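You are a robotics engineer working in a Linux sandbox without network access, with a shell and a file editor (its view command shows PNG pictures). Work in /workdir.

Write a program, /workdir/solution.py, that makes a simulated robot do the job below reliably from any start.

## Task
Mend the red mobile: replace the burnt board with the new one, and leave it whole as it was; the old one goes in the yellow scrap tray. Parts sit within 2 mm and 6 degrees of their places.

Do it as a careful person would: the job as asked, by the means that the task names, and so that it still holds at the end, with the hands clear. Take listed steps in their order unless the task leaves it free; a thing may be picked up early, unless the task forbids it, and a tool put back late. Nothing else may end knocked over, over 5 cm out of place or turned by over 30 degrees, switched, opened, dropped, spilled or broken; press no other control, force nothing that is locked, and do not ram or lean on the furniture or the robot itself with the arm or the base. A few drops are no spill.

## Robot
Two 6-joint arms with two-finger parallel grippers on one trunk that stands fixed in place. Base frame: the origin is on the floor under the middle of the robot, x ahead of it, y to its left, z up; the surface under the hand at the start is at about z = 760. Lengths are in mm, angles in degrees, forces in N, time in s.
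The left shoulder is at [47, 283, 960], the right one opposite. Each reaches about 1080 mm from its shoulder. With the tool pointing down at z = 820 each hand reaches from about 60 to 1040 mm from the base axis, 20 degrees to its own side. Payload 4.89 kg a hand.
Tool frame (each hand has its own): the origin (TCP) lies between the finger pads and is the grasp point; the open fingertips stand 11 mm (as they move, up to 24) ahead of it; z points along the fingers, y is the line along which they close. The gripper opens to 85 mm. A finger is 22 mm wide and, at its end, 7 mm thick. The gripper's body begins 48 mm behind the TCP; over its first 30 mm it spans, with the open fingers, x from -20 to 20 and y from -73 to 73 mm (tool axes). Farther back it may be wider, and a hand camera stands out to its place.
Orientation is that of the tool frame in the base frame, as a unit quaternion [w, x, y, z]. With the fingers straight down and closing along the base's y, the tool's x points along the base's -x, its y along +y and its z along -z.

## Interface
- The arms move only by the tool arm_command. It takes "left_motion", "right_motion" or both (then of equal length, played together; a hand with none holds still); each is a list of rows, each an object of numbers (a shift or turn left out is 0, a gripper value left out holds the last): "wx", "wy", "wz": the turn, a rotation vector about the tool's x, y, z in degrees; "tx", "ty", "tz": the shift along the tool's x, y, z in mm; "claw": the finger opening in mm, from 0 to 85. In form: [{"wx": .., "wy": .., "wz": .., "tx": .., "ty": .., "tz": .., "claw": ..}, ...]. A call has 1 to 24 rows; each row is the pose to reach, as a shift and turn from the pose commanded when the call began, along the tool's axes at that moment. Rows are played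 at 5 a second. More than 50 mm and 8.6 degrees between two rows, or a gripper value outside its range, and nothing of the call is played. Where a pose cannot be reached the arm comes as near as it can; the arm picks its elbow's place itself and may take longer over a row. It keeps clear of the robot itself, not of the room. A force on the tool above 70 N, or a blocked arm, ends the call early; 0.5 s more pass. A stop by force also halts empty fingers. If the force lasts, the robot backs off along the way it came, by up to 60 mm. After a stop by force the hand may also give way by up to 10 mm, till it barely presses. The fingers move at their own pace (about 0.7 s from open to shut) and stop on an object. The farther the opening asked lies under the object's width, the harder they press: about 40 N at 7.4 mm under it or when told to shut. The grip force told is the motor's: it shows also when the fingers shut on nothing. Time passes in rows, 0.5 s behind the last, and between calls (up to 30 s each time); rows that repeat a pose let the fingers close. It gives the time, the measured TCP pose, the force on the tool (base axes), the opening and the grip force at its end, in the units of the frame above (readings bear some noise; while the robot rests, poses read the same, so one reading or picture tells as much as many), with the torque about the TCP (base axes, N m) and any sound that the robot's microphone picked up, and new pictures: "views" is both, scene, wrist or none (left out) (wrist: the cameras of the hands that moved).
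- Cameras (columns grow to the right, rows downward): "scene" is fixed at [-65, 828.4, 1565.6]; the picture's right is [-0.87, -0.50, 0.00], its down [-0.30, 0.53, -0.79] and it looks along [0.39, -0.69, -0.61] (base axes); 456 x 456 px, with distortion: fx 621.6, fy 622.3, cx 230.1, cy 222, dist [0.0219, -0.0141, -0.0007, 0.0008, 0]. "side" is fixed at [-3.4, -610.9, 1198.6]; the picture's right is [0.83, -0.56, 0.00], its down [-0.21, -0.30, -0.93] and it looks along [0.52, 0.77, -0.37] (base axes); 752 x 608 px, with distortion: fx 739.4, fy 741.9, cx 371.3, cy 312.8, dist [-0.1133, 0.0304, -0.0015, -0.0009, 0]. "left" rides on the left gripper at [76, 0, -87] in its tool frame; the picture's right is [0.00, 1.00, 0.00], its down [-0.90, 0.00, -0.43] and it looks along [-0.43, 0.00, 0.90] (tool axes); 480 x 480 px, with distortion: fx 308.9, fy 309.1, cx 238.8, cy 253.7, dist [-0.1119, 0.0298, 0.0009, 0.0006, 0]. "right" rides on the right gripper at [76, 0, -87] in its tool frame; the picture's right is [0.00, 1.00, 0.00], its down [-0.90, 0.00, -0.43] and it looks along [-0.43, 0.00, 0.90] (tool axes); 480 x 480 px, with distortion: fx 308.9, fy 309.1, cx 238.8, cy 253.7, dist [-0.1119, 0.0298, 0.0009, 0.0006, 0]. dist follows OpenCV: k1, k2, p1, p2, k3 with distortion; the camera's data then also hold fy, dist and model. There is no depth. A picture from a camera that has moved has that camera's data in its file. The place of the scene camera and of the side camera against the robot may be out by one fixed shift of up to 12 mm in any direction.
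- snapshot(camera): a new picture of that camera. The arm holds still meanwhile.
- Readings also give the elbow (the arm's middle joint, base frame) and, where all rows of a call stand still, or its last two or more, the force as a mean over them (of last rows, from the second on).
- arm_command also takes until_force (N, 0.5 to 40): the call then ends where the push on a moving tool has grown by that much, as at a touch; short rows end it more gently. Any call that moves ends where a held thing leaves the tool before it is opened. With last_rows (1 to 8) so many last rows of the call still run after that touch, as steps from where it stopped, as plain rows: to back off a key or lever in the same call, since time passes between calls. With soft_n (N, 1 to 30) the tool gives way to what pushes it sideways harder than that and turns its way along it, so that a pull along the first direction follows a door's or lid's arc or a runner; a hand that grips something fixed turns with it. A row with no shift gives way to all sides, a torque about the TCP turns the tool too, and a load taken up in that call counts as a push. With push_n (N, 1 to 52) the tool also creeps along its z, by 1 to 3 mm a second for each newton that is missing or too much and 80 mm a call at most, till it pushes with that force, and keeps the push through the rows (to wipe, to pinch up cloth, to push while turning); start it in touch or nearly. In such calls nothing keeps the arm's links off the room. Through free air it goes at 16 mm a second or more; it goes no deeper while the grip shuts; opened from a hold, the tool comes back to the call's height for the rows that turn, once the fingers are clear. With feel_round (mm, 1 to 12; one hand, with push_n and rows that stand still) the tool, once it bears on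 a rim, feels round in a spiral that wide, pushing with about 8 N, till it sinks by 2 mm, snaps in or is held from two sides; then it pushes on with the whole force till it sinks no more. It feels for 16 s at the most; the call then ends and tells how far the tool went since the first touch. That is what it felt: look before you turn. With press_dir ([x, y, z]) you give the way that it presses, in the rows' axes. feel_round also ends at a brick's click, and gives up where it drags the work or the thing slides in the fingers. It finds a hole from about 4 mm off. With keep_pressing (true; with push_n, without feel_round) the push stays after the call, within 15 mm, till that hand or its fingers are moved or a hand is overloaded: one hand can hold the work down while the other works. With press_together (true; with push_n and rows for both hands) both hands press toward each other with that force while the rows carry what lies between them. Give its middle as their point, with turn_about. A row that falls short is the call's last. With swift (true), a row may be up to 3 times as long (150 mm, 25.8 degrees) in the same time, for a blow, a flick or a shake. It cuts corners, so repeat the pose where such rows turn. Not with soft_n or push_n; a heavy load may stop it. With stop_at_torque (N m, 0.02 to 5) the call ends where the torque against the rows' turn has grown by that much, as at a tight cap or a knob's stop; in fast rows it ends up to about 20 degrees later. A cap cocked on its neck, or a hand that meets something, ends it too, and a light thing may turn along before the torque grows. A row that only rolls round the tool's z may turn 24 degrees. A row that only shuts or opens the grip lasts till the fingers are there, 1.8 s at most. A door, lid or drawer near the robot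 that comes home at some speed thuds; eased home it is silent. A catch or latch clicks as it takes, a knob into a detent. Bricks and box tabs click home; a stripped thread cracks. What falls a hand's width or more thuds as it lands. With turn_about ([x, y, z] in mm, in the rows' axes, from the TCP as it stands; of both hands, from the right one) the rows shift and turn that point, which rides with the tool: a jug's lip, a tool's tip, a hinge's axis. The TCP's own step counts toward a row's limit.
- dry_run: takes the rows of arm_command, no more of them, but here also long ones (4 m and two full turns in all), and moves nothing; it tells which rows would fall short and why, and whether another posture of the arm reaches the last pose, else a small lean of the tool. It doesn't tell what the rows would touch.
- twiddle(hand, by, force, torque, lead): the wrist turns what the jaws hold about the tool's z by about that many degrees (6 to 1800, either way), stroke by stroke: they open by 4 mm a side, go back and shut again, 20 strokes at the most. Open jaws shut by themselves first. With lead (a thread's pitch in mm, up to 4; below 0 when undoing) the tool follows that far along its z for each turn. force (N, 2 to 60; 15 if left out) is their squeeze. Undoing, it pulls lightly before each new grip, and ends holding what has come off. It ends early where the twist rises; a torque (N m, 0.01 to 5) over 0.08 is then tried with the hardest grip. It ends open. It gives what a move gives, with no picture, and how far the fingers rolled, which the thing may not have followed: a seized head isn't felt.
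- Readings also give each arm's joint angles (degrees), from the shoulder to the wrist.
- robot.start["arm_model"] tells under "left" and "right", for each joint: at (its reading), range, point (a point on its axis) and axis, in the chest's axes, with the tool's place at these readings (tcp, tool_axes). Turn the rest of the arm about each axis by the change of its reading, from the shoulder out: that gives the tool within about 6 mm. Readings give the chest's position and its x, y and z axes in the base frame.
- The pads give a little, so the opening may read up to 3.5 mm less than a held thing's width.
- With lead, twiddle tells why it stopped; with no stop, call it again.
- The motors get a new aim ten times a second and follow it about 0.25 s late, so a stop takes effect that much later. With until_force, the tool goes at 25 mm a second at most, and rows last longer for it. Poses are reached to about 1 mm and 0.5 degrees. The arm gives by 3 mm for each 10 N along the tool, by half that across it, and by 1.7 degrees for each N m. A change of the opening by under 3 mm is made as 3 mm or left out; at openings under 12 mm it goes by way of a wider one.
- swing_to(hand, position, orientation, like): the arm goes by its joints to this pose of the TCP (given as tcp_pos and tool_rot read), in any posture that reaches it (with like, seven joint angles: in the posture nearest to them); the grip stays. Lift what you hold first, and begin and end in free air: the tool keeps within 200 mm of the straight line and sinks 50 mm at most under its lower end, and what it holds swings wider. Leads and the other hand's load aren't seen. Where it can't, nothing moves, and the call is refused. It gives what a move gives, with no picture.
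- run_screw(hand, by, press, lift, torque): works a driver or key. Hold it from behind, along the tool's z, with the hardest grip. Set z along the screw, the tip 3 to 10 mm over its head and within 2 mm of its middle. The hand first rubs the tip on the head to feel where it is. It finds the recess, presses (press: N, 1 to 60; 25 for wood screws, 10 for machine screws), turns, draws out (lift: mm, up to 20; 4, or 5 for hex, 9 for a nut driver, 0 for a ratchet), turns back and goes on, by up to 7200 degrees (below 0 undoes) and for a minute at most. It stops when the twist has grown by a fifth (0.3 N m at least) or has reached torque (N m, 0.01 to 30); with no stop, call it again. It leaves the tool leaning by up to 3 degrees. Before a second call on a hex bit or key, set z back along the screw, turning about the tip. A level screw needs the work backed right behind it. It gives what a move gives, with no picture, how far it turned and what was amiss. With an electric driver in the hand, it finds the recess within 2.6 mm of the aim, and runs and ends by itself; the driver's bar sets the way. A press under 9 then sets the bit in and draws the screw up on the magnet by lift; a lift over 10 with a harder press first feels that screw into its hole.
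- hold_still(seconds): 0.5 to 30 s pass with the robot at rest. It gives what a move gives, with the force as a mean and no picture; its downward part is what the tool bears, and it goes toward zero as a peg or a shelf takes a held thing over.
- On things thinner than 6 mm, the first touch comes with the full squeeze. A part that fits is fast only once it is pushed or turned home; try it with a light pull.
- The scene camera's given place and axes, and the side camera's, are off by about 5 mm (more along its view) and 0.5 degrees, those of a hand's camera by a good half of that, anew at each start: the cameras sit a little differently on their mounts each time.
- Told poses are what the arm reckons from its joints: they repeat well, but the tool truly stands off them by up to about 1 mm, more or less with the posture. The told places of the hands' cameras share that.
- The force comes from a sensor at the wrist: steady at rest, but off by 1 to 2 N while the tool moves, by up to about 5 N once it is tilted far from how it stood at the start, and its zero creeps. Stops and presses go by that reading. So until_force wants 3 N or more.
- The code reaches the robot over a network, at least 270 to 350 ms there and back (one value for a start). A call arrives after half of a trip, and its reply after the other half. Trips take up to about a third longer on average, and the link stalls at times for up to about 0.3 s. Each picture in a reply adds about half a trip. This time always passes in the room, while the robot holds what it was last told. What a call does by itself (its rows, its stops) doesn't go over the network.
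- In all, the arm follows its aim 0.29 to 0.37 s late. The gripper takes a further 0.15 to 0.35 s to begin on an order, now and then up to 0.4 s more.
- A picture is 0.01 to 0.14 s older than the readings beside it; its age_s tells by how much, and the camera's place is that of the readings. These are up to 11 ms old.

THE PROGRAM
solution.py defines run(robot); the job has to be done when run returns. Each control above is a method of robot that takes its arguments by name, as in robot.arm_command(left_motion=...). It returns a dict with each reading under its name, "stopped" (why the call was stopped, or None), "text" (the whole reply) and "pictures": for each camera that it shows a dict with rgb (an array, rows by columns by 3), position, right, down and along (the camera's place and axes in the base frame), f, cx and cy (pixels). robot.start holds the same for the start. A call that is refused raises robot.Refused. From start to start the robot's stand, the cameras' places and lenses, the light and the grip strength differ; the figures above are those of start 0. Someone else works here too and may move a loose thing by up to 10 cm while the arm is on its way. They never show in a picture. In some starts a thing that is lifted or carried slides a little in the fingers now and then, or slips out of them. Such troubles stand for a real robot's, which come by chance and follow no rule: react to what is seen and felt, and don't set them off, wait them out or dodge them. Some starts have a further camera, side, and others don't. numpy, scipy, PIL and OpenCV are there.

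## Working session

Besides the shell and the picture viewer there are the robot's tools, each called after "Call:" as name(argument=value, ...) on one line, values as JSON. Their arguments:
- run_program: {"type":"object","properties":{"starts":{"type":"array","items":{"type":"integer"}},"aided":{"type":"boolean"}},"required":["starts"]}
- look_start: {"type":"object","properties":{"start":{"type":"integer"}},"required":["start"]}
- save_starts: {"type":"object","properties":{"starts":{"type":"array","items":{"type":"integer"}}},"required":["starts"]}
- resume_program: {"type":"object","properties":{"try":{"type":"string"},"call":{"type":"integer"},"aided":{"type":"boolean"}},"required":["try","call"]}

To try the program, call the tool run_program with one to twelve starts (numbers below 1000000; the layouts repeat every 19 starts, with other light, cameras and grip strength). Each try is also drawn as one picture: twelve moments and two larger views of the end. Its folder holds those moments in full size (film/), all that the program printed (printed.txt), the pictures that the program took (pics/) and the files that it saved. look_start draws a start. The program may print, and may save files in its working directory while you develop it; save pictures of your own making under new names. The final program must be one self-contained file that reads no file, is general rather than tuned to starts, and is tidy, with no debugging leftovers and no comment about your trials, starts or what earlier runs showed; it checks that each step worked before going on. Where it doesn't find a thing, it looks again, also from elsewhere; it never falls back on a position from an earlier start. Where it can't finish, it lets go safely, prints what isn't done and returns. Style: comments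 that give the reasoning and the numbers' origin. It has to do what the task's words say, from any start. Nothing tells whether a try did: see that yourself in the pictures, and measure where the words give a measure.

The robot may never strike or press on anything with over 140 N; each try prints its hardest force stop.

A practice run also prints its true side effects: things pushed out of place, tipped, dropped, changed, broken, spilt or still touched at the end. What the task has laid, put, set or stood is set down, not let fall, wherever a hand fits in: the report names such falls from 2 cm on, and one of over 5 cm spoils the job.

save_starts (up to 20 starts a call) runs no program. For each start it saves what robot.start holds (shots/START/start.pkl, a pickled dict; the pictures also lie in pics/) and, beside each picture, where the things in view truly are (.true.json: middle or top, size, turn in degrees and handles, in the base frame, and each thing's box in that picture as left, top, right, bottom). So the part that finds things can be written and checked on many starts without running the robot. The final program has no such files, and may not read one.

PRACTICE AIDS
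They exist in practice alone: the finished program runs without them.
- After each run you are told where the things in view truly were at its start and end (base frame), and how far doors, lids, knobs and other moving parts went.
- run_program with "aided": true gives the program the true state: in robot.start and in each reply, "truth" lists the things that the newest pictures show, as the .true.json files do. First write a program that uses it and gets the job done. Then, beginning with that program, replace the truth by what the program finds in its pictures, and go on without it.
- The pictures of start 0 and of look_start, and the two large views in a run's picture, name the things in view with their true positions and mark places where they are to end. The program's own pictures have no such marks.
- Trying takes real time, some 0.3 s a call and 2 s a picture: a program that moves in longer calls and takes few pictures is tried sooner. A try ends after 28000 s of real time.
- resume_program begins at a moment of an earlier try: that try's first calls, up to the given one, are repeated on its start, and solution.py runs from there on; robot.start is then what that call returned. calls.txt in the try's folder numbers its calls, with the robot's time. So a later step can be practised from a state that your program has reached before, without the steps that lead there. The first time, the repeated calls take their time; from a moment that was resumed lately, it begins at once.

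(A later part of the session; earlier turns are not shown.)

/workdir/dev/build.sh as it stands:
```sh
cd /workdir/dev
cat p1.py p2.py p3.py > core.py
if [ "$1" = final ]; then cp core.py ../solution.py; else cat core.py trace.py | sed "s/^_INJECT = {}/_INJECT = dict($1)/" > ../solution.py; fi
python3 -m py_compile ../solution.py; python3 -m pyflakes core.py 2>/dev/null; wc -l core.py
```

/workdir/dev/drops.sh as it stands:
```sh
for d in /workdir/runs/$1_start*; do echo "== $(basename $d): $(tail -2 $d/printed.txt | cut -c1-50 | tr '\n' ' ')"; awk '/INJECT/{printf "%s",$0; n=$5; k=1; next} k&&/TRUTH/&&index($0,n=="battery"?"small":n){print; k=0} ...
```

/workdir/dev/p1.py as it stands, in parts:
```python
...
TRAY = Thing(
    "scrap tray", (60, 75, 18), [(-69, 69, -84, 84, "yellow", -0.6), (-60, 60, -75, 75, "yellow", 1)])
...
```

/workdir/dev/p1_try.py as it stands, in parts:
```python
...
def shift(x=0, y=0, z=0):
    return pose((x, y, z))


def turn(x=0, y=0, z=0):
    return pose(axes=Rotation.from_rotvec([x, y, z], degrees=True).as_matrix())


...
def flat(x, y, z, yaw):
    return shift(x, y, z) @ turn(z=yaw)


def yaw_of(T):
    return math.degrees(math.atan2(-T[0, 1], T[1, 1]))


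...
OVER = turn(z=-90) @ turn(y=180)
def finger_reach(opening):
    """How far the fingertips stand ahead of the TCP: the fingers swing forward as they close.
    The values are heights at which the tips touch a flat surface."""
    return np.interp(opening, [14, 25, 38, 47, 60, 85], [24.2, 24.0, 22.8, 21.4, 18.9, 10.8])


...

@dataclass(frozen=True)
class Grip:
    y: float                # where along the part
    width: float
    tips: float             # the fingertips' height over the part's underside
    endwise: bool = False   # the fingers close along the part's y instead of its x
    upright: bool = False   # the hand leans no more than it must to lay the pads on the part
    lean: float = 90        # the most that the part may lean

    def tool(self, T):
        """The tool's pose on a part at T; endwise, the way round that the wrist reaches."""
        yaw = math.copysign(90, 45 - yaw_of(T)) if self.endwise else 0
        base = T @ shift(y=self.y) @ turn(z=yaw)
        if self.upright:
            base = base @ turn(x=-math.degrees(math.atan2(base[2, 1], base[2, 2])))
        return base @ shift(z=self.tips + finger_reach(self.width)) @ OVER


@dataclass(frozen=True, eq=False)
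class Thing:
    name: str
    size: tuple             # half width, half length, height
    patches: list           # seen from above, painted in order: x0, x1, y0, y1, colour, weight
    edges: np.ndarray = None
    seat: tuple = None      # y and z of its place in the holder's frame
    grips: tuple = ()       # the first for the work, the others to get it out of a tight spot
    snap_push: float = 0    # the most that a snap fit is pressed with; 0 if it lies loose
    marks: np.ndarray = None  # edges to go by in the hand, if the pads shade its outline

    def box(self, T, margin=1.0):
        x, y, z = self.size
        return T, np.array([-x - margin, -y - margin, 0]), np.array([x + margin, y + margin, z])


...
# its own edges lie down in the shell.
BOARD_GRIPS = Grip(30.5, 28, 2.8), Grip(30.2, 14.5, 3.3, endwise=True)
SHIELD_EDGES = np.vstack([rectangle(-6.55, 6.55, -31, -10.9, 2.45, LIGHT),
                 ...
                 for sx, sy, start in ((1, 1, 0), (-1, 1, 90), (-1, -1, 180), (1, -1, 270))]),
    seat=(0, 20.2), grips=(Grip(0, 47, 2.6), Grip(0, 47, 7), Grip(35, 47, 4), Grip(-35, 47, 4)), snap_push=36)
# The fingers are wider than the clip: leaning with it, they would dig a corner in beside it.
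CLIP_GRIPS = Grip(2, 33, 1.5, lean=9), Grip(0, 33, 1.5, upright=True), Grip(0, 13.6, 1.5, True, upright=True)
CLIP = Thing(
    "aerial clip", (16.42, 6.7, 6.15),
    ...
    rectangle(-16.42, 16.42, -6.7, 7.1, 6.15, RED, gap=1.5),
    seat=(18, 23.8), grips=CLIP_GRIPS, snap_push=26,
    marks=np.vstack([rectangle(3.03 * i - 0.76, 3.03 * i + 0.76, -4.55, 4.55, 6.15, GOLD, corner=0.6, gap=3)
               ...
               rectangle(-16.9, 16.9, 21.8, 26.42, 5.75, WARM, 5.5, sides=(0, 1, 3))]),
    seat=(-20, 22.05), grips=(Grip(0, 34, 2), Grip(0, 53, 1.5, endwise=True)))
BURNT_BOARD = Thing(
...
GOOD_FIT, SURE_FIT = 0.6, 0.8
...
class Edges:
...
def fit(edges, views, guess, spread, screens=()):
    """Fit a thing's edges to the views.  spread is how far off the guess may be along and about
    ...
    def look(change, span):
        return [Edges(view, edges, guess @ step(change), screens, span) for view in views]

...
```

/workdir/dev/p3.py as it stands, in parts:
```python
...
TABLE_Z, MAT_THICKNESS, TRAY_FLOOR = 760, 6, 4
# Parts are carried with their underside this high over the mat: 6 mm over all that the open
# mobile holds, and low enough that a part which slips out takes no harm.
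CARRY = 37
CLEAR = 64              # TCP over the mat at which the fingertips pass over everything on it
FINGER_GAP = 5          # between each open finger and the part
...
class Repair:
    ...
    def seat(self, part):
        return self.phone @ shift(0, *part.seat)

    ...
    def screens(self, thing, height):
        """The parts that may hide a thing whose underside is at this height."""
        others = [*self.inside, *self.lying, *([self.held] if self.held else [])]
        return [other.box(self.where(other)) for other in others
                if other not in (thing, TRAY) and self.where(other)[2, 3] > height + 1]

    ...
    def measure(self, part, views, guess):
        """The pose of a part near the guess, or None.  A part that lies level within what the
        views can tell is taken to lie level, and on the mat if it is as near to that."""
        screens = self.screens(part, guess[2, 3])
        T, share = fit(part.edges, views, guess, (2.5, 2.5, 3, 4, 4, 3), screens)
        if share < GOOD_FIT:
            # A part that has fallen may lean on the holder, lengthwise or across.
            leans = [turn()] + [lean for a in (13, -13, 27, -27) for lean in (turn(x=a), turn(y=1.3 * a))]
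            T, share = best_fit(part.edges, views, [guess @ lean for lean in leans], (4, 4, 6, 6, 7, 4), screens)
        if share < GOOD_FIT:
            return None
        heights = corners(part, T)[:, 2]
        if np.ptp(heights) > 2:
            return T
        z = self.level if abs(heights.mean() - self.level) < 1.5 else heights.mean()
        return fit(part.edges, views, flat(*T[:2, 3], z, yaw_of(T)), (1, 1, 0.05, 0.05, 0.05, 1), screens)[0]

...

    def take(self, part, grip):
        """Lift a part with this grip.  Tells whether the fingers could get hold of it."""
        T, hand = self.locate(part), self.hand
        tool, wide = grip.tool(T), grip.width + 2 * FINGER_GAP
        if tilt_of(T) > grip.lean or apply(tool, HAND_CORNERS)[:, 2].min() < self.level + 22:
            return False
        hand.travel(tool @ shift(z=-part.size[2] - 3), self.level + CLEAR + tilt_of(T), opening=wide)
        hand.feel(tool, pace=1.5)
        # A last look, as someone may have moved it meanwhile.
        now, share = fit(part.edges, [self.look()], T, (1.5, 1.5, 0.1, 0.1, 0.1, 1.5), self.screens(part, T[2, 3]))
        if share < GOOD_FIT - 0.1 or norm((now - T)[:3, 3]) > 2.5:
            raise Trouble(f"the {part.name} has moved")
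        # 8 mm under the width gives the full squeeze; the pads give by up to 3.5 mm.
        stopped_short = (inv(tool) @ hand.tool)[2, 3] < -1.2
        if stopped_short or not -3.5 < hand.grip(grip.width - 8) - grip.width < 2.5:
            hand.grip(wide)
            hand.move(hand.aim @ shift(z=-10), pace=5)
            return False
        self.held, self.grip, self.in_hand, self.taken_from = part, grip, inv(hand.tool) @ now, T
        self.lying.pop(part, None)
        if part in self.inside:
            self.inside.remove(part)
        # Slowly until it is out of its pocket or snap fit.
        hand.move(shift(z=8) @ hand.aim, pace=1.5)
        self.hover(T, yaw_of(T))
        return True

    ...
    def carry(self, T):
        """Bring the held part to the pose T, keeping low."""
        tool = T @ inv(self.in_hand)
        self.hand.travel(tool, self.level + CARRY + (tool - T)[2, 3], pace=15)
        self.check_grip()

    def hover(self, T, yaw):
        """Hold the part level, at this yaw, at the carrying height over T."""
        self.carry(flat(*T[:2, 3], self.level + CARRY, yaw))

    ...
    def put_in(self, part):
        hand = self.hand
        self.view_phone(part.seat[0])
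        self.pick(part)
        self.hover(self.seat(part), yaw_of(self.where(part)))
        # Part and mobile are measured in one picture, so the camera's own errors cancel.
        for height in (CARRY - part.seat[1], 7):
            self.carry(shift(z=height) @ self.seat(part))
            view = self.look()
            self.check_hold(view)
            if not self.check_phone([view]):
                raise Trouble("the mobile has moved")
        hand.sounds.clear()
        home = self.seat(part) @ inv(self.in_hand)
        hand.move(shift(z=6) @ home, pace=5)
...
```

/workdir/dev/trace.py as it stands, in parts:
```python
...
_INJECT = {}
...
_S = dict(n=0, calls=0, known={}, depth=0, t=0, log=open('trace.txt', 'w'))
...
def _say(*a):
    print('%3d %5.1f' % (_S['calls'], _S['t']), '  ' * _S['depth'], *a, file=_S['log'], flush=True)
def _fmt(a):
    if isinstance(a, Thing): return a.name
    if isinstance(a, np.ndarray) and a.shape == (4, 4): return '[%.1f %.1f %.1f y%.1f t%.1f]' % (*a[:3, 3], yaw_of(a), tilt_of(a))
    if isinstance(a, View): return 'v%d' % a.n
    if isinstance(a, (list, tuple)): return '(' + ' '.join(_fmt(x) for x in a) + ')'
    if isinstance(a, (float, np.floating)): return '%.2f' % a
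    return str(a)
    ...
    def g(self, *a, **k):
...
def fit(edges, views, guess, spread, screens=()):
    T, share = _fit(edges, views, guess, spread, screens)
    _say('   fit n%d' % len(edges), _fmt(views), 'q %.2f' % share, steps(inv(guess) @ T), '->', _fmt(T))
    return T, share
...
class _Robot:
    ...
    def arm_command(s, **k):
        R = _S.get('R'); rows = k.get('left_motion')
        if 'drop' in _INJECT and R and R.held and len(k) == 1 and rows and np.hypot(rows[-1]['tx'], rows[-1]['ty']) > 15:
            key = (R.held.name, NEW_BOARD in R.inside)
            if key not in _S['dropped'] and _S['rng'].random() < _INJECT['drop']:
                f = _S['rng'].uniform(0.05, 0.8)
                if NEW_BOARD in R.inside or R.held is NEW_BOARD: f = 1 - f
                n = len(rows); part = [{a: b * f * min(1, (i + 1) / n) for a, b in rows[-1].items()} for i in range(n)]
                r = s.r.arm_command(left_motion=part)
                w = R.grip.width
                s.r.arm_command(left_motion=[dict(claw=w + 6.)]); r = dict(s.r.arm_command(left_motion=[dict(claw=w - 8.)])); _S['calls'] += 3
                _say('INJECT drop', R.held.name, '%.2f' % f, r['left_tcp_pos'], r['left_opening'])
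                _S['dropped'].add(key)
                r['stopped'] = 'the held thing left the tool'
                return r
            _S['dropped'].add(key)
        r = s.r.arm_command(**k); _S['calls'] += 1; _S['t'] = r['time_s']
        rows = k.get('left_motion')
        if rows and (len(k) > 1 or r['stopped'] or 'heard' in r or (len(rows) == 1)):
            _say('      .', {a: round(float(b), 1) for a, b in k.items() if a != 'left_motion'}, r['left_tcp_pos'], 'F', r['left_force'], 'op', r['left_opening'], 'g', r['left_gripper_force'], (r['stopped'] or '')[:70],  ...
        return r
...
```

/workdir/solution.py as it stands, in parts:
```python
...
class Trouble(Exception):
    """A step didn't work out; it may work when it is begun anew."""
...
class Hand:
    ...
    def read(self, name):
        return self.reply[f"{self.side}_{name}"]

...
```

```bash
cd /workdir/dev; cp p1_try.py p1.py; python3 - <<'EOF'
p1=open('p1.py').read()
old=p1[p1.index('@dataclass(frozen=True)\nclass Grip'):p1.index('@dataclass(frozen=True, eq=False)\nclass Thing')]
new='''@dataclass(frozen=True)
class Grip:
    width: float
    tips: float             # the fingertips' height over the part's underside
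    x: float = 0            # where on the part
    y: float = 0
    endwise: bool = False   # the fingers close along the part's y instead of its x
    upright: bool = False   # the hand leans only as far as it must to lay the pads on the part
    lean: float = 90        # the most that the part may lean

    def tool(self, T):
        """The tool's pose on a part at T; endwise, the way round that the wrist reaches."""
        yaw = math.copysign(90, 45 - yaw_of(T)) if self.endwise else 0
        base = T @ shift(self.x, self.y) @ turn(z=yaw)
        if self.upright:
            base = base @ turn(x=-math.degrees(math.atan2(base[2, 1], base[2, 2])))
        return base @ shift(z=self.tips + finger_reach(self.width)) @ OVER


'''
p1=p1.replace(old,new)
p1=p1.replace('''    marks: np.ndarray = None  # edges to go by in the hand, if the pads shade its outline
''','''    marks: np.ndarray = None  # edges to go by in the hand, if the pads shade its outline
    # Its underside is carried this high over the mat: some 6 mm over what it has to pass, and
    # low enough that it takes no harm if it slips out.
    carry: float = 37
''')
p1=p1.replace("BOARD_GRIPS = Grip(30.5, 28, 2.8), Grip(30.2, 14.5, 3.3, endwise=True)",
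"""BOARD_GRIPS = Grip(28, 2.8, y=30.5), Grip(14.5, 3.3, y=30.2, endwise=True)
COVER_GRIPS = Grip(47, 2.6), Grip(47, 7), Grip(47, 4, y=35), Grip(47, 4, y=-35)
BATTERY_GRIPS = Grip(34, 2), Grip(53, 1.5, endwise=True)
# The fingers are wider than the clip: leaning with it, they would dig a corner in beside it.
CLIP_GRIPS = (Grip(33, 1.5, y=2, lean=9), Grip(33, 1.5, upright=True),
              *(Grip(13.6, 1.5, x=x, endwise=True, upright=True) for x in (0, -11, 11)))""")
a=p1.index("# The fingers are wider than the clip: leaning with it, they would dig a corner in beside it.\nCLIP_GRIPS = Grip(2"); b=p1.index('CLIP = Thing(')
p1=p1[:a]+p1[b:]
p1=p1.replace("grips=(Grip(0, 47, 2.6), Grip(0, 47, 7), Grip(35, 47, 4), Grip(-35, 47, 4))","grips=COVER_GRIPS")
p1=p1.replace("grips=(Grip(0, 34, 2), Grip(0, 53, 1.5, endwise=True))","grips=BATTERY_GRIPS")
p1=p1.replace("grips=CLIP_GRIPS, snap_push=26,","grips=CLIP_GRIPS, snap_push=26, carry=33,")
open('p1.py','w').write(p1)

p3=open('p3.py').read()
p3=p3.replace('''# Parts are carried with their underside this high over the mat: 6 mm over all that the open
# mobile holds, and low enough that a part which slips out takes no harm.
CARRY = 37
''','')
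p3=p3.replace("self.level + CARRY + (tool - T)[2, 3]","self.level + self.held.carry + (tool - T)[2, 3]")
p3=p3.replace("self.carry(flat(*T[:2, 3], self.level + CARRY, yaw))","self.carry(flat(*T[:2, 3], self.level + self.held.carry, yaw))")
p3=p3.replace("for height in (CARRY - part.seat[1], 7)","for height in (part.carry - part.seat[1], 7)")
old=p3[p3.index("        if share < GOOD_FIT:\n            # A part that has fallen may lean"):p3.index("        if share < GOOD_FIT:\n            return None")]
new='''        if share < SURE_FIT:
            # A part that has fallen lies anywhere from the mat up to the mobile's top, and it may
            # lean lengthwise or across.  The best of so many fits has to be clearly better.
            leans = [turn()] + [lean for a in (13, -13, 27, -27) for lean in (turn(x=a), turn(y=1.3 * a))]
            guesses = [flat(*guess[:2, 3], self.level + z, yaw_of(guess)) @ lean for z in (2, 13, 24) for lean in leans]
            fits = [fit(part.edges, views, other, (4, 4, 5, 6, 7, 4), screens) for other in guesses]
            T, share = max([(T, share)] + [(other, its - 0.05) for other, its in fits], key=lambda found: found[1])
'''
p3=p3.replace(old,new)
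old=p3[p3.index("        # A last look, as someone may have moved it meanwhile."):p3.index("        # 8 mm under the width gives")]
new='''        if grip is part.grips[0]:
            # A last look, as someone may have moved it meanwhile.
            seen, (T, share) = T, fit(part.edges, [self.look()], T, (1.5, 1.5, 0.1, 0.1, 0.1, 1.5),
                                      self.screens(part, T[2, 3]))
            if share < GOOD_FIT - 0.1 or norm((seen - T)[:3, 3]) > 2.5:
                raise Trouble(f"the {part.name} has moved")
'''
new='''        now = self.last_look(part, T) if grip is part.grips[0] else T
'''
p3=p3.replace(old,new)
p3=p3.replace('''    def take(self, part, grip):''','''    def last_look(self, part, T):
        """Where a part lies between the open fingers: someone may have moved it meanwhile."""
        now, share = fit(part.edges, [self.look()], T, (1.5, 1.5, 0.1, 0.1, 0.1, 1.5), self.screens(part, T[2, 3]))
        if share < GOOD_FIT - 0.1 or norm((now - T)[:3, 3]) > 2.5:
            raise Trouble(f"the {part.name} has moved")
        return now

    def take(self, part, grip):''')
open('p3.py','w').write(p3)
t=open('trace.py').read()
t=t.replace("    if isinstance(a, Thing): return a.name\n","    if isinstance(a, Thing): return a.name\n    if isinstance(a, Grip): return 'G(%g %g x%g y%g%s%s)' % (a.width, a.tips, a.x, a.y, ' end' * a.endwise, ' up' * a.upright)\n")
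t=t.replace("    _say('   fit n%d'","    if tuple(spread) != (4, 4, 5, 6, 7, 4): _say('   fit n%d'")
t=t.replace("if key not in _S['dropped'] and _S['rng'].random() < _INJECT['drop']:","if key not in _S['dropped'] and R.held.name in _INJECT.get('only', R.held.name) and _S['rng'].random() < _INJECT['drop']:")
t=t.replace("f = _S['rng'].uniform(0.05, 0.8)","f = _S['rng'].uniform(*_INJECT.get('f', (0.05, 0.8)))")
open('trace.py','w').write(t)
EOF
sed -i 's#/take \\(.\*(endwise=True|tips=\[47\])/{print}#/> take .*( end| up|47 [47])/{print}#' drops.sh; cat drops.sh | cut -c150-330
sh build.sh 'drop=1,only="aerial clip",f=(0.05,0.65)'; grep -n "_INJECT =" ../solution.py
```

```text
$5; k=1; next} k&&/TRUTH/&&index($0,n=="battery"?"small":n){print; k=0} /TROUBLE/&&!/left the tool/{print} /> take .*( end| up|47 [47])/{print}' $d/trace.txt | sed -E 's/  */ /g; s/
986 core.py
990:_INJECT = dict(drop=1,only="aerial clip",f=(0.05,0.65))
```

Call:
run_program(starts=[129,130,131,132,133,134,135,136], aided=true)

```text
start 129: the program ran to its end; ended at 671 s after 404 calls; force stops 0; side effects: none; picture: runs/031_start129/film.png
truly, at the start (base frame, mm): new board middle [465.0, 165.0, 777.0], turned -90.0 degrees; keypad shell middle [455.0, -10.0, 787.0], turned -90.0 degrees; battery cover middle [455.0, -10.0, 792.0], turned -90.0 degrees; yellow scrap tray top [445.0, -215.0, 770.0], turned -90.0 degrees; scrap tray middle [445.0, -215.0, 775.0], turned -90.0 degrees; leaflet middle [645.0, 30.0, 893.0], turned -90.0 degrees; suction cup middle [650.0, 290.0, 781.0], turned 90.0 degrees; precision screwdriver middle [786.0, -228.0, 770.0], turned 60.0 degrees; cleaning brush middle [812.0, -267.0, 772.0], turned 63.0 degrees; phone holder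 middle [455.0, -17.0, 775.0], turned -90.0 degrees; screwdriver swivel cap middle [816.0, -175.0, 770.0], turned to -0.0 degrees (shut 0.0, open 360.0); sim card middle [780.0, -405.0, 762.0], turned 92.0 degrees; job board middle [405.0, -10.0, 766.0], turned -90.0 degrees; sim tray middle [787.0, -449.0, 765.0], turned 95.0 degrees; inner frame middle [834.0, -108.0, 766.0], turned -1.0 degrees; back cover middle [839.0, -105.0, 761.0], turned 0.0 degrees
truly, at the end (base frame, mm): new board middle [455.0, -22.0, 790.0], turned -90.0 degrees; keypad shell middle [455.0, -10.0, 787.0], turned -90.0 degrees; battery cover middle [455.0, -10.0, 792.0], turned -90.0 degrees; burnt board middle [444.0, -217.0, 774.0], turned -91.0 degrees; yellow scrap tray top [445.0, -215.0, 770.0], turned -90.0 degrees; scrap tray middle [445.0, -215.0, 775.0], turned -90.0 degrees; phone holder middle [455.0, -17.0, 775.0], turned -90.0 degrees; job board middle [405.0, -10.0, 766.0], turned -90.0 degrees; leaflet middle [645.0, 30.0, 893.0], turned -90.0 degrees; picture frame strut middle [475.0, -676.0, 798.0], turned to 0.0 degrees (shut -88.0, open 0.0); picture frame middle [553.0, -676.0, 818.0], turned 90.0 degrees; precision screwdriver middle [786.0, -228.0, 770.0], turned 60.0 degrees; screwdriver swivel cap middle [816.0, -175.0, 770.0], turned to -0.0 degrees (shut 0.0, open 360.0); cleaning brush middle [812.0, -267.0, 772.0], turned 63.0 degrees; inner frame middle [834.0, -108.0, 766.0], turned -1.0 degrees; sim card middle [780.0, -405.0, 762.0], turned 92.0 degrees
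truly, parts that move: screwdriver swivel cap turns from 0 (shut) to 360 (open) degrees: -0 at the start, -0 to -0 on the way, -0 at the end; picture frame strut turns from -88 (shut) to 0 (open) degrees: 0 at the start, 0 to 0 on the way, 0 at the end
Trouble: the held thing left the tool.
Trouble: stopped in row 11 (left hand): the held thing left the tool; the commanded pose is now the measured one.
Trouble: the held thing left the tool.
The mobile is mended.
calls 404 time 670.4 pics 103

start 130: the program ran to its end; ended at 636 s after 369 calls; force stops 0; side effects: none; picture: runs/031_start130/film.png
truly, at the start (base frame, mm): new board middle [465.0, 165.0, 777.0], turned -90.0 degrees; keypad shell middle [455.0, -10.0, 787.0], turned -90.0 degrees; battery cover middle [455.0, -10.0, 792.0], turned -90.0 degrees; yellow scrap tray top [445.0, -215.0, 770.0], turned -90.0 degrees; leaflet middle [645.0, 30.0, 893.0], turned -90.0 degrees; suction cup middle [650.0, 290.0, 781.0], turned 90.0 degrees; scrap tray middle [445.0, -215.0, 775.0], turned -90.0 degrees; cleaning brush middle [812.0, -267.0, 772.0], turned 63.0 degrees; precision screwdriver middle [786.0, -227.0, 770.0], turned 61.0 degrees; sim card middle [780.0, -405.0, 762.0], turned 92.0 degrees; sim card middle [780.0, -426.0, 762.0], turned -177.0 degrees; screwdriver swivel cap middle [816.0, -175.0, 770.0], turned to -0.0 degrees (shut 0.0, open 360.0); fingerprint sensor middle [811.0, -419.0, 763.0], turned 86.0 degrees; phone holder middle [455.0, -17.0, 775.0], turned -90.0 degrees; repair mat middle [875.0, -325.0, 762.0], turned 90.0 degrees; speaker cover middle [847.0, -450.0, 763.0], turned 76.0 degrees
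truly, at the end (base frame, mm): new board middle [455.0, -22.0, 790.0], turned -90.0 degrees; keypad shell middle [455.0, -10.0, 787.0], turned -90.0 degrees; battery cover middle [455.0, -10.0, 792.0], turned -90.0 degrees; burnt board middle [443.0, -216.0, 774.0], turned -91.0 degrees; yellow scrap tray top [445.0, -215.0, 770.0], turned -90.0 degrees; scrap tray middle [445.0, -215.0, 775.0], turned -90.0 degrees; phone holder middle [455.0, -17.0, 775.0], turned -90.0 degrees; job board middle [405.0, -10.0, 766.0], turned -90.0 degrees; leaflet middle [645.0, 30.0, 893.0], turned -90.0 degrees; picture frame strut middle [475.0, -676.0, 798.0], turned to 0.0 degrees (shut -88.0, open 0.0); picture frame middle [553.0, -676.0, 818.0], turned 90.0 degrees; cleaning brush middle [812.0, -267.0, 772.0], turned 63.0 degrees; inner frame middle [835.0, -108.0, 766.0], turned -1.0 degrees; sim card middle [780.0, -426.0, 762.0], turned -177.0 degrees
truly, parts that move: screwdriver swivel cap turns from 0 (shut) to 360 (open) degrees: -0 at the start, -0 to -0 on the way, -0 at the end; picture frame strut turns from -88 (shut) to 0 (open) degrees: 0 at the start, 0 to 0 on the way, 0 at the end
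Trouble: the held thing left the tool.
Trouble: the held thing left the tool.
The mobile is mended.
calls 369 time 635.2 pics 94

start 131: the program ran to its end; ended at 643 s after 355 calls; force stops 0; side effects: none; picture: runs/031_start131/film.png
truly, at the start (base frame, mm): new board middle [465.0, 165.0, 777.0], turned -90.0 degrees; keypad shell middle [455.0, -10.0, 787.0], turned -90.0 degrees; battery cover middle [455.0, -10.0, 792.0], turned -90.0 degrees; yellow scrap tray top [445.0, -215.0, 770.0], turned -90.0 degrees; leaflet middle [645.0, 30.0, 893.0], turned -90.0 degrees; suction cup middle [650.0, 290.0, 781.0], turned 90.0 degrees; sim card middle [780.0, -405.0, 762.0], turned 92.0 degrees; cleaning brush middle [812.0, -267.0, 772.0], turned 63.0 degrees; sim card middle [780.0, -426.0, 762.0], turned -177.0 degrees; volume key middle [763.0, -457.0, 763.0], turned 67.0 degrees; precision screwdriver middle [786.0, -227.0, 770.0], turned 61.0 degrees; sim tray middle [787.0, -448.0, 765.0], turned 95.0 degrees; fingerprint sensor middle [811.0, -419.0, 763.0], turned 86.0 degrees; phone holder middle [455.0, -17.0, 775.0], turned -90.0 degrees; screwdriver swivel cap middle [816.0, -175.0, 770.0], turned to -0.0 degrees (shut 0.0, open 360.0); repair mat middle [875.0, -325.0, 762.0], turned 90.0 degrees
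truly, at the end (base frame, mm): new board middle [455.0, -22.0, 790.0], turned -90.0 degrees; keypad shell middle [455.0, -10.0, 787.0], turned -90.0 degrees; battery cover middle [455.0, -10.0, 792.0], turned -90.0 degrees; burnt board middle [446.0, -216.0, 774.0], turned -90.0 degrees; yellow scrap tray top [445.0, -215.0, 770.0], turned -90.0 degrees; scrap tray middle [445.0, -215.0, 775.0], turned -90.0 degrees; phone holder middle [455.0, -17.0, 775.0], turned -90.0 degrees; job board middle [405.0, -10.0, 766.0], turned -90.0 degrees; leaflet middle [645.0, 30.0, 893.0], turned -90.0 degrees; picture frame strut middle [475.0, -676.0, 798.0], turned to 0.0 degrees (shut -88.0, open 0.0); picture frame middle [553.0, -676.0, 818.0], turned 90.0 degrees; precision screwdriver middle [786.0, -227.0, 770.0], turned 61.0 degrees; screwdriver swivel cap middle [816.0, -175.0, 770.0], turned to -0.0 degrees (shut 0.0, open 360.0); cleaning brush middle [812.0, -267.0, 772.0], turned 63.0 degrees; inner frame middle [835.0, -108.0, 766.0], turned -1.0 degrees; sim card middle [780.0, -405.0, 762.0], turned 92.0 degrees
truly, parts that move: screwdriver swivel cap turns from 0 (shut) to 360 (open) degrees: -0 at the start, -0 to -0 on the way, -0 at the end; picture frame strut turns from -88 (shut) to 0 (open) degrees: 0 at the start, 0 to 0 on the way, 0 at the end
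Trouble: the held thing left the tool.
Trouble: the held thing left the tool.
The mobile is mended.
calls 355 time 642.1 pics 91

start 132: the program ran to its end; ended at 621 s after 384 calls; force stops 0; side effects: none; picture: runs/031_start132/film.png
truly, at the start (base frame, mm): new board middle [465.0, 165.0, 777.0], turned -90.0 degrees; keypad shell middle [455.0, -10.0, 787.0], turned -90.0 degrees; battery cover middle [455.0, -10.0, 792.0], turned -90.0 degrees; yellow scrap tray top [445.0, -215.0, 770.0], turned -90.0 degrees; suction cup middle [650.0, 290.0, 781.0], turned 90.0 degrees; leaflet middle [645.0, 30.0, 893.0], turned -90.0 degrees; scrap tray middle [445.0, -215.0, 775.0], turned -90.0 degrees; cleaning brush middle [812.0, -267.0, 772.0], turned 63.0 degrees; precision screwdriver middle [786.0, -228.0, 770.0], turned 60.0 degrees; sim card middle [780.0, -405.0, 762.0], turned 92.0 degrees; sim card middle [780.0, -426.0, 762.0], turned -177.0 degrees; phone holder middle [455.0, -17.0, 775.0], turned -90.0 degrees; screwdriver swivel cap middle [816.0, -175.0, 770.0], turned to -0.0 degrees (shut 0.0, open 360.0); sim tray middle [787.0, -449.0, 765.0], turned 95.0 degrees; warming plate middle [685.0, 550.0, 794.0], turned 90.0 degrees; job board middle [405.0, -10.0, 766.0], turned -90.0 degrees
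truly, at the end (base frame, mm): new board middle [465.0, 165.0, 777.0], turned -90.0 degrees; small battery middle [455.0, -30.0, 791.0], turned -90.0 degrees; keypad shell middle [455.0, -10.0, 787.0], turned -90.0 degrees; aerial clip middle [406.0, 12.0, 777.0], turned -120.0 degrees; battery cover middle [344.0, -95.0, 772.0], turned 0.0 degrees; burnt board middle [455.0, -22.0, 790.0], turned -90.0 degrees; yellow scrap tray top [445.0, -215.0, 770.0], turned -90.0 degrees; job board middle [405.0, -10.0, 766.0], turned -90.0 degrees; phone holder middle [455.0, -18.0, 775.0], turned -90.0 degrees; leaflet middle [645.0, 30.0, 893.0], turned -90.0 degrees; scrap tray middle [445.0, -215.0, 775.0], turned -90.0 degrees; picture frame strut middle [475.0, -676.0, 798.0], turned to 0.0 degrees (shut -88.0, open 0.0); picture frame middle [553.0, -676.0, 818.0], turned 90.0 degrees; suction cup middle [650.0, 290.0, 781.0], turned 90.0 degrees
truly, parts that move: screwdriver swivel cap turns from 0 (shut) to 360 (open) degrees: -0 at the start, -0 to -0 on the way, -0 at the end; picture frame strut turns from -88 (shut) to 0 (open) degrees: 0 at the start, 0 to 0 on the way, 0 at the end
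Trouble: the held thing left the tool.
Trouble: the fingers get no hold of the aerial clip.
Trouble: the fingers get no hold of the aerial clip.
Trouble: the fingers get no hold of the aerial clip.
Trouble: the fingers get no hold of the aerial clip.
Trouble: the fingers get no hold of the aerial clip.
Not done: take off the aerial clip, take off the battery, scrap the burnt board, put in the new board, put in the battery, put in the aerial clip, put in the cover, see that the burnt board is still in the tray.
calls 384 time 621.2 pics 103

start 133: the program ran to its end; ended at 681 s after 392 calls; force stops 0; side effects: none; picture: runs/031_start133/film.png
truly, at the start (base frame, mm): new board middle [415.0, 215.0, 777.0], turned -90.0 degrees; keypad shell middle [405.0, 40.0, 787.0], turned -90.0 degrees; battery cover middle [405.0, 40.0, 792.0], turned -90.0 degrees; yellow scrap tray top [395.0, -165.0, 770.0], turned -90.0 degrees; leaflet middle [595.0, 80.0, 893.0], turned -90.0 degrees; scrap tray middle [395.0, -165.0, 775.0], turned -90.0 degrees; suction cup middle [600.0, 340.0, 781.0], turned 90.0 degrees; precision screwdriver middle [736.0, -178.0, 770.0], turned 60.0 degrees; phone holder middle [405.0, 33.0, 775.0], turned -90.0 degrees; screwdriver swivel cap middle [766.0, -125.0, 770.0], turned to -0.0 degrees (shut 0.0, open 360.0); cleaning brush middle [762.0, -217.0, 772.0], turned 63.0 degrees; inner frame middle [784.0, -58.0, 766.0], turned -1.0 degrees; job board middle [355.0, 40.0, 766.0], turned -90.0 degrees; back cover middle [789.0, -55.0, 761.0], turned 0.0 degrees; pry tool middle [824.0, -160.0, 763.0], turned 54.0 degrees; sim card middle [730.0, -355.0, 762.0], turned 92.0 degrees
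truly, at the end (base frame, mm): new board middle [405.0, 28.0, 790.0], turned -90.0 degrees; keypad shell middle [405.0, 40.0, 787.0], turned -90.0 degrees; battery cover middle [405.0, 40.0, 792.0], turned -90.0 degrees; burnt board middle [395.0, -166.0, 774.0], turned -90.0 degrees; yellow scrap tray top [395.0, -165.0, 770.0], turned -90.0 degrees; scrap tray middle [395.0, -165.0, 775.0], turned -90.0 degrees; phone holder middle [405.0, 33.0, 775.0], turned -90.0 degrees; job board middle [355.0, 40.0, 766.0], turned -90.0 degrees; leaflet middle [595.0, 80.0, 893.0], turned -90.0 degrees; picture frame strut middle [425.0, -626.0, 798.0], turned to 0.0 degrees (shut -88.0, open 0.0); picture frame middle [503.0, -626.0, 818.0], turned 90.0 degrees; screwdriver swivel cap middle [766.0, -125.0, 770.0], turned to -0.0 degrees (shut 0.0, open 360.0); inner frame middle [784.0, -58.0, 766.0], turned -1.0 degrees; sim card middle [730.0, -355.0, 762.0], turned 92.0 degrees; back cover middle [789.0, -55.0, 761.0], turned 0.0 degrees; sim card middle [730.0, -376.0, 762.0], turned -177.0 degrees
truly, parts that move: screwdriver swivel cap turns from 0 (shut) to 360 (open) degrees: -0 at the start, -0 to -0 on the way, -0 at the end; picture frame strut turns from -88 (shut) to 0 (open) degrees: 0 at the start, 0 to 0 on the way, 0 at the end
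Trouble: the held thing left the tool.
Trouble: the held thing left the tool.
The mobile is mended.
calls 392 time 680.7 pics 98

start 134: the program ran to its end; ended at 840 s after 482 calls; force stops 0; side effects: none; picture: runs/031_start134/film.png
truly, at the start (base frame, mm): new board middle [515.0, 115.0, 777.0], turned -90.0 degrees; keypad shell middle [505.0, -60.0, 787.0], turned -90.0 degrees; battery cover middle [505.0, -60.0, 792.0], turned -90.0 degrees; yellow scrap tray top [495.0, -265.0, 770.0], turned -90.0 degrees; leaflet middle [695.0, -20.0, 893.0], turned -90.0 degrees; suction cup middle [700.0, 240.0, 781.0], turned 90.0 degrees; phone holder middle [505.0, -67.0, 775.0], turned -90.0 degrees; job board middle [455.0, -60.0, 766.0], turned -90.0 degrees; scrap tray middle [495.0, -265.0, 775.0], turned -90.0 degrees; sim card middle [830.0, -455.0, 762.0], turned 92.0 degrees; sim card middle [830.0, -476.0, 762.0], turned -177.0 degrees; picture frame middle [603.0, -726.0, 818.0], turned 90.0 degrees; sim tray middle [837.0, -499.0, 765.0], turned 95.0 degrees; cleaning brush middle [862.0, -317.0, 772.0], turned 63.0 degrees; picture frame strut middle [525.0, -726.0, 798.0], turned to 0.0 degrees (shut -88.0, open 0.0); precision screwdriver middle [836.0, -278.0, 770.0], turned 60.0 degrees
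truly, at the end (base frame, mm): new board middle [505.0, -72.0, 790.0], turned -90.0 degrees; small battery middle [505.0, -80.0, 791.0], turned -90.0 degrees; keypad shell middle [505.0, -60.0, 787.0], turned -90.0 degrees; aerial clip middle [427.0, -63.0, 769.0], turned -87.0 degrees; battery cover middle [393.0, -145.0, 772.0], turned 0.0 degrees; burnt board middle [495.0, -266.0, 774.0], turned -91.0 degrees; yellow scrap tray top [495.0, -265.0, 770.0], turned -90.0 degrees; phone holder middle [505.0, -68.0, 775.0], turned -90.0 degrees; job board middle [455.0, -60.0, 766.0], turned -90.0 degrees; leaflet middle [695.0, -20.0, 893.0], turned -90.0 degrees; scrap tray middle [495.0, -265.0, 775.0], turned -90.0 degrees; picture frame strut middle [525.0, -726.0, 798.0], turned to 0.0 degrees (shut -88.0, open 0.0); suction cup middle [700.0, 240.0, 781.0], turned 90.0 degrees; picture frame middle [603.0, -726.0, 818.0], turned 90.0 degrees
truly, parts that move: picture frame strut turns from -88 (shut) to 0 (open) degrees: 0 at the start, 0 to 0 on the way, 0 at the end; screwdriver swivel cap turns from 0 (shut) to 360 (open) degrees: -0 at the start, -0 to -0 on the way, -0 at the end
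Trouble: the held thing left the tool.
Trouble: the fingers get no hold of the aerial clip.
Trouble: the held thing left the tool.
Trouble: the aerial clip lies askew in the fingers.
Trouble: the aerial clip lies askew in the fingers.
Trouble: the aerial clip lies askew in the fingers.
Trouble: the aerial clip lies askew in the fingers.
Trouble: the aerial clip lies askew in the fingers.
Not done: put in the aerial clip, put in the cover, see that the burnt board is still in the tray.
calls 482 time 839.5 pics 128

start 135: the program ran to its end; ended at 651 s after 356 calls; force stops 0; side effects: none; picture: runs/031_start135/film.png
truly, at the start (base frame, mm): new board middle [465.0, 115.0, 777.0], turned -90.0 degrees; keypad shell middle [455.0, -60.0, 787.0], turned -90.0 degrees; battery cover middle [455.0, -60.0, 792.0], turned -90.0 degrees; yellow scrap tray top [445.0, -265.0, 770.0], turned -90.0 degrees; leaflet middle [645.0, -20.0, 893.0], turned -90.0 degrees; sim card middle [780.0, -455.0, 762.0], turned 92.0 degrees; suction cup middle [650.0, 240.0, 781.0], turned 90.0 degrees; sim card middle [780.0, -476.0, 762.0], turned -177.0 degrees; sim tray middle [787.0, -498.0, 765.0], turned 95.0 degrees; phone holder middle [455.0, -67.0, 775.0], turned -90.0 degrees; cleaning brush middle [812.0, -317.0, 772.0], turned 63.0 degrees; picture frame middle [553.0, -726.0, 818.0], turned 90.0 degrees; job board middle [405.0, -60.0, 766.0], turned -90.0 degrees; speaker cover middle [847.0, -500.0, 763.0], turned 76.0 degrees; scrap tray middle [445.0, -265.0, 775.0], turned -90.0 degrees; precision screwdriver middle [786.0, -277.0, 770.0], turned 61.0 degrees
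truly, at the end (base frame, mm): new board middle [455.0, -72.0, 790.0], turned -90.0 degrees; keypad shell middle [455.0, -60.0, 787.0], turned -90.0 degrees; battery cover middle [455.0, -60.0, 792.0], turned -90.0 degrees; burnt board middle [445.0, -267.0, 774.0], turned -90.0 degrees; yellow scrap tray top [445.0, -265.0, 770.0], turned -90.0 degrees; scrap tray middle [445.0, -265.0, 775.0], turned -90.0 degrees; phone holder middle [455.0, -67.0, 775.0], turned -90.0 degrees; job board middle [405.0, -60.0, 766.0], turned -90.0 degrees; leaflet middle [645.0, -20.0, 893.0], turned -90.0 degrees; picture frame strut middle [475.0, -726.0, 798.0], turned to 0.0 degrees (shut -88.0, open 0.0); precision screwdriver middle [786.0, -277.0, 770.0], turned 61.0 degrees; picture frame middle [553.0, -726.0, 818.0], turned 90.0 degrees; screwdriver swivel cap middle [816.0, -225.0, 770.0], turned to -0.0 degrees (shut 0.0, open 360.0); cleaning brush middle [812.0, -317.0, 772.0], turned 63.0 degrees; inner frame middle [835.0, -158.0, 766.0], turned -1.0 degrees; back cover middle [839.0, -155.0, 761.0], turned 1.0 degrees
truly, parts that move: picture frame strut turns from -88 (shut) to 0 (open) degrees: 0 at the start, 0 to 0 on the way, 0 at the end; screwdriver swivel cap turns from 0 (shut) to 360 (open) degrees: -0 at the start, -0 to -0 on the way, -0 at the end
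Trouble: the held thing left the tool.
Trouble: the held thing left the tool.
The mobile is mended.
calls 356 time 650.0 pics 92

start 136: the program ran to its end; ended at 662 s after 379 calls; force stops 0; side effects: none; picture: runs/031_start136/film.png
truly, at the start (base frame, mm): new board middle [415.0, 165.0, 777.0], turned -90.0 degrees; keypad shell middle [405.0, -10.0, 787.0], turned -90.0 degrees; battery cover middle [405.0, -10.0, 792.0], turned -90.0 degrees; yellow scrap tray top [395.0, -215.0, 770.0], turned -90.0 degrees; suction cup middle [600.0, 290.0, 781.0], turned 90.0 degrees; sim card middle [730.0, -405.0, 762.0], turned 92.0 degrees; cleaning brush middle [762.0, -267.0, 772.0], turned 63.0 degrees; sim card middle [730.0, -426.0, 762.0], turned -177.0 degrees; volume key middle [712.0, -458.0, 763.0], turned 67.0 degrees; sim tray middle [737.0, -449.0, 765.0], turned 95.0 degrees; leaflet middle [595.0, 30.0, 893.0], turned -90.0 degrees; precision screwdriver middle [736.0, -228.0, 770.0], turned 60.0 degrees; repair mat middle [825.0, -325.0, 762.0], turned 90.0 degrees; speaker cover middle [797.0, -450.0, 763.0], turned 76.0 degrees; screwdriver swivel cap middle [766.0, -175.0, 770.0], turned to -0.0 degrees (shut 0.0, open 360.0); warming plate middle [635.0, 550.0, 794.0], turned 90.0 degrees
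truly, at the end (base frame, mm): new board middle [405.0, -22.0, 790.0], turned -90.0 degrees; keypad shell middle [405.0, -10.0, 787.0], turned -90.0 degrees; battery cover middle [405.0, -10.0, 792.0], turned -90.0 degrees; burnt board middle [396.0, -218.0, 774.0], turned -90.0 degrees; yellow scrap tray top [395.0, -215.0, 770.0], turned -90.0 degrees; scrap tray middle [395.0, -215.0, 775.0], turned -90.0 degrees; phone holder middle [405.0, -18.0, 775.0], turned -90.0 degrees; job board middle [355.0, -10.0, 766.0], turned -90.0 degrees; leaflet middle [595.0, 30.0, 893.0], turned -90.0 degrees; picture frame strut middle [425.0, -676.0, 798.0], turned to 0.0 degrees (shut -88.0, open 0.0); picture frame middle [503.0, -676.0, 818.0], turned 90.0 degrees; precision screwdriver middle [736.0, -228.0, 770.0], turned 60.0 degrees; screwdriver swivel cap middle [766.0, -175.0, 770.0], turned to -0.0 degrees (shut 0.0, open 360.0); cleaning brush middle [762.0, -267.0, 772.0], turned 63.0 degrees; inner frame middle [784.0, -108.0, 766.0], turned -1.0 degrees; back cover middle [789.0, -105.0, 761.0], turned 0.0 degrees
truly, parts that move: screwdriver swivel cap turns from 0 (shut) to 360 (open) degrees: -0 at the start, -0 to -0 on the way, -0 at the end; picture frame strut turns from -88 (shut) to 0 (open) degrees: 0 at the start, 0 to 0 on the way, 0 at the end
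Trouble: the held thing left the tool.
Trouble: the held thing left the tool.
The mobile is mended.
calls 379 time 661.1 pics 96
```

```bash
cd /workdir; sh dev/drops.sh 031 | cut -c1-100 | awk '/^==/{n=0} {n++; if(n<12) print}' | sed 's/aerial clip//'; for s in 132 134; do grep "TRUTH aerial" runs/031_start$s/trace.txt | sed -E 's/ +/ /g' | head -8; done
```

```text
== 031_start129: The mobile is mended. calls 404 time 670.4 pics 103 
 62 108.4  0.57 [403.8, 26.1, 824] -> [407, 25, 777] -2 31 [766, 788]
 80 138.9 > take ( G(33 1.5 x0 y0 up))
 90 155.3 > take ( G(13.6 1.5 x0 y0 end up))
101 174 > take ( G(13.6 1.5 x-11 y0 end up))
298 495.1  0.80 [434.2, 14, 823.2] -> [438, 14, 791] 0 23 [782, 801]
314 517.7 > take ( G(33 1.5 x0 y0 up))
== 031_start130: The mobile is mended. calls 369 time 635.2 pics 94 
 63 115.5  0.09 [448.3, 12.8, 823.8] -> [448, 11, 794] 0 11 [788, 800]
 81 141.9 > take ( G(33 1.5 x0 y0 up))
250 425.5  0.86 [442.8, 14.2, 823.3] -> [437, 14, 791] 1 22 [782, 800]
266 450.8 > take ( G(33 1.5 x0 y0 up))
== 031_start131: The mobile is mended. calls 355 time 642.1 pics 91 
 62 118.3  0.06 [450.5, 12.4, 824.1] -> [452, 9, 795] 0 7 [790, 800]
227 403  0.40 [402.9, 26.2, 823.6] -> [407, 25, 777] -1 31 [766, 788]
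243 431.2 > take ( G(33 1.5 x0 y0 up))
253 449.7 > take ( G(13.6 1.5 x0 y0 end up))
264 471.8 > take ( G(13.6 1.5 x-11 y0 end up))
== 031_start132: Not done: take off the , take off the b calls 384 time 621.2 pics 103 
 62 107.5  0.63 [399.7, 28.1, 822.6] -> [404, 13, 777] -32 31 [766, 788]
 90 156.9 > take ( G(33 1.5 x0 y0 up))
100 172.9 > take ( G(13.6 1.5 x0 y0 end up))
111 191.3 > take ( G(13.6 1.5 x-11 y0 end up))
122 210.3 > take ( G(13.6 1.5 x11 y0 end up))
138 237.2 TROUBLE pick the fingers get no hold of the 
151 251.9 > take ( G(33 1.5 x0 y0 up))
161 268.1 > take ( G(13.6 1.5 x0 y0 end up))
172 286.5 > take ( G(13.6 1.5 x-11 y0 end up))
183 305.6 > take ( G(13.6 1.5 x11 y0 end up))
== 031_start133: The mobile is mended. calls 392 time 680.7 pics 98 
 61 110.2  0.26 [381.5, 66.8, 824.1] -> [388, 65, 791] 0 23 [782, 800]
 79 139.6 > take ( G(33 1.5 x0 y0 up))
250 423.6  0.56 [365.3, 72, 823.7] -> [359, 70, 777] 0 32 [766, 789]
266 452.3 > take ( G(33 1.5 x0 y0 up))
276 471.6 > take ( G(13.6 1.5 x0 y0 end up))
287 490.7 > take ( G(13.6 1.5 x-11 y0 end up))
== 031_start134: Not done: put in the , put in the cover calls 482 time 839.5 pics 128 
 62 117.6  0.32 [475.2, -31.7, 823.8] -> [472, -32, 784] 8 26 [774, 795]
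 80 147.9 > take ( G(33 1.5 x0 y0 up))
 90 164.4 > take ( G(13.6 1.5 x0 y0 end up))
101 183.5 > take ( G(13.6 1.5 x-11 y0 end up))
112 203.8 > take ( G(13.6 1.5 x11 y0 end up))
128 232.2 TROUBLE pick the fingers get no hold of the 
141 248.2 > take ( G(33 1.5 x0 y0 up))
319 565.8  0.68 [463.3, -54.3, 823.6] -> [430, -58, 769] 3 180 [766, 772]
350 619.4 TROUBLE put_in the  lies askew in the fingers
380 668.5 TROUBLE put_in the  lies askew in the fingers
== 031_start135: The mobile is mended. calls 356 time 650.0 pics 92 
 61 116.2  0.14 [442.9, -37.1, 823.6] -> [440, -37, 792] -1 16 [785, 800]
 79 147.6 > take ( G(33 1.5 x0 y0 up))
249 450.7  0.90 [447.1, -36.5, 823.9] -> [439, -37, 792] 1 18 [784, 800]
265 478.2 > take ( G(33 1.5 x0 y0 up))
== 031_start136: The mobile is mended. calls 379 time 661.1 pics 96 
 61 112  0.13 [393, 13.9, 824.9] -> [388, 15, 791] -2 22 [782, 800]
 79 141.5 > take ( G(33 1.5 x0 y0 up))
250 431.8  0.64 [372.3, 20.4, 824.1] -> [358, 18, 777] -4 31 [766, 788]
266 458.2 > take ( G(33 1.5 x0 y0 up))
276 474.8 > take ( G(13.6 1.5 x0 y0 end up))
287 493.4 > take ( G(13.6 1.5 x-11 y0 end up))
 47 89.6 TRUTH aerial clip [455.0, 8.0, 793.0] 0.0 0 [790.0, 796.0]
 66 117.7 TRUTH aerial clip [404.0, 13.0, 777.0] -32.0 31 [766.0, 788.0]
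103 176.6 TRUTH aerial clip [405.0, 13.0, 777.0] -32.0 31 [766.0, 788.0]
164 271.8 TRUTH aerial clip [405.0, 13.0, 777.0] -31.0 31 [766.0, 788.0]
225 366.8 TRUTH aerial clip [406.0, 13.0, 777.0] -31.0 31 [766.0, 788.0]
236 386.5 TRUTH aerial clip [406.0, 12.0, 777.0] -31.0 31 [766.0, 788.0]
347 556.1 TRUTH aerial clip [406.0, 12.0, 777.0] -30.0 31 [766.0, 788.0]
 46 95.5 TRUTH aerial clip [505.0, -42.0, 793.0] 0.0 0 [790.0, 796.0]
 66 129.0 TRUTH aerial clip [472.0, -32.0, 784.0] 8.0 26 [774.0, 795.0]
 93 168.5 TRUTH aerial clip [471.0, -32.0, 784.0] 8.0 26 [774.0, 795.0]
104 188.8 TRUTH aerial clip [471.0, -32.0, 784.0] 8.0 27 [774.0, 795.0]
115 209.2 TRUTH aerial clip [470.0, -32.0, 784.0] 4.0 27 [773.0, 794.0]
161 286.1 TRUTH aerial clip [422.0, -11.0, 769.0] 4.0 0 [766.0, 772.0]
180 320.6 TRUTH aerial clip [414.0, -15.0, 769.0] 0.0 0 [766.0, 772.0]
300 534.7 TRUTH aerial clip [378.0, -88.0, 769.0] 4.0 0 [766.0, 772.0]
```

```bash
cd /workdir/dev; sed -i 's/for x in (0, -11, 11)))/for x in (0, -16, 16)))/' p1.py; cat >> trace.py <<'EOF'
if 'shake' in _INJECT:
    def _shake(key, T):
        if key in _S.setdefault('shaken', set()): return np.eye(4)
        _S['shaken'].add(key)
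        r = _S['rng']
        if r.random() > _INJECT['shake']: return np.eye(4)
        a, d, w = r.uniform(0, 6.28), r.choice([6, 15, 40, 70, 100]), r.uniform(-20, 20)
        dx, dy = min(d * np.cos(a), 25), d * np.sin(a)
        _say('SHAKE', key, '%.0f %.0f yaw %.0f' % (dx, dy, w))
        c = shift(*T[:2, 3]); return shift(dx, dy) @ c @ turn(z=w) @ inv(c)
    def _after(name, g):
        f = getattr(Repair, name)
        def h(self, *a):
            _S.setdefault('stack', []).append(name)
            try: r = f(self, *a)
            finally: _S['stack'].pop()
            return g(self, r, *a)
        setattr(Repair, name, h)
    def _loc(self, T, part):
        if _S['stack'][-1:] != ['take']: return T
        if part in self.inside: D = _shake(('out', part.name), self.phone); self.phone = D @ self.phone
        else: D = _shake(('lying', part.name), T); self.lying[part] = D @ self.lying[part]
        return D @ T
    def _pick(self, r, part):
        if _S['stack'][-1:] == ['put_in']: self.phone = _shake(('in', part.name), self.phone) @ self.phone
    def _search(self, T, thing, last):
        if thing is TRAY and _S['stack'][-1:] == ['scrap']: return _shake('tray', T) @ T
        return T
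    def _find(self, r): self.phone = _shake('first', self.phone) @ self.phone
    for _n in ('take', 'put_in', 'scrap', 'is_in_tray'): _after(_n, lambda self, r, *a: r)
    _after('locate', _loc); _after('pick', _pick); _after('search', _search); _after('find_phone', _find)
EOF
sh build.sh 'shake=0.6'
```

```text
986 core.py
```

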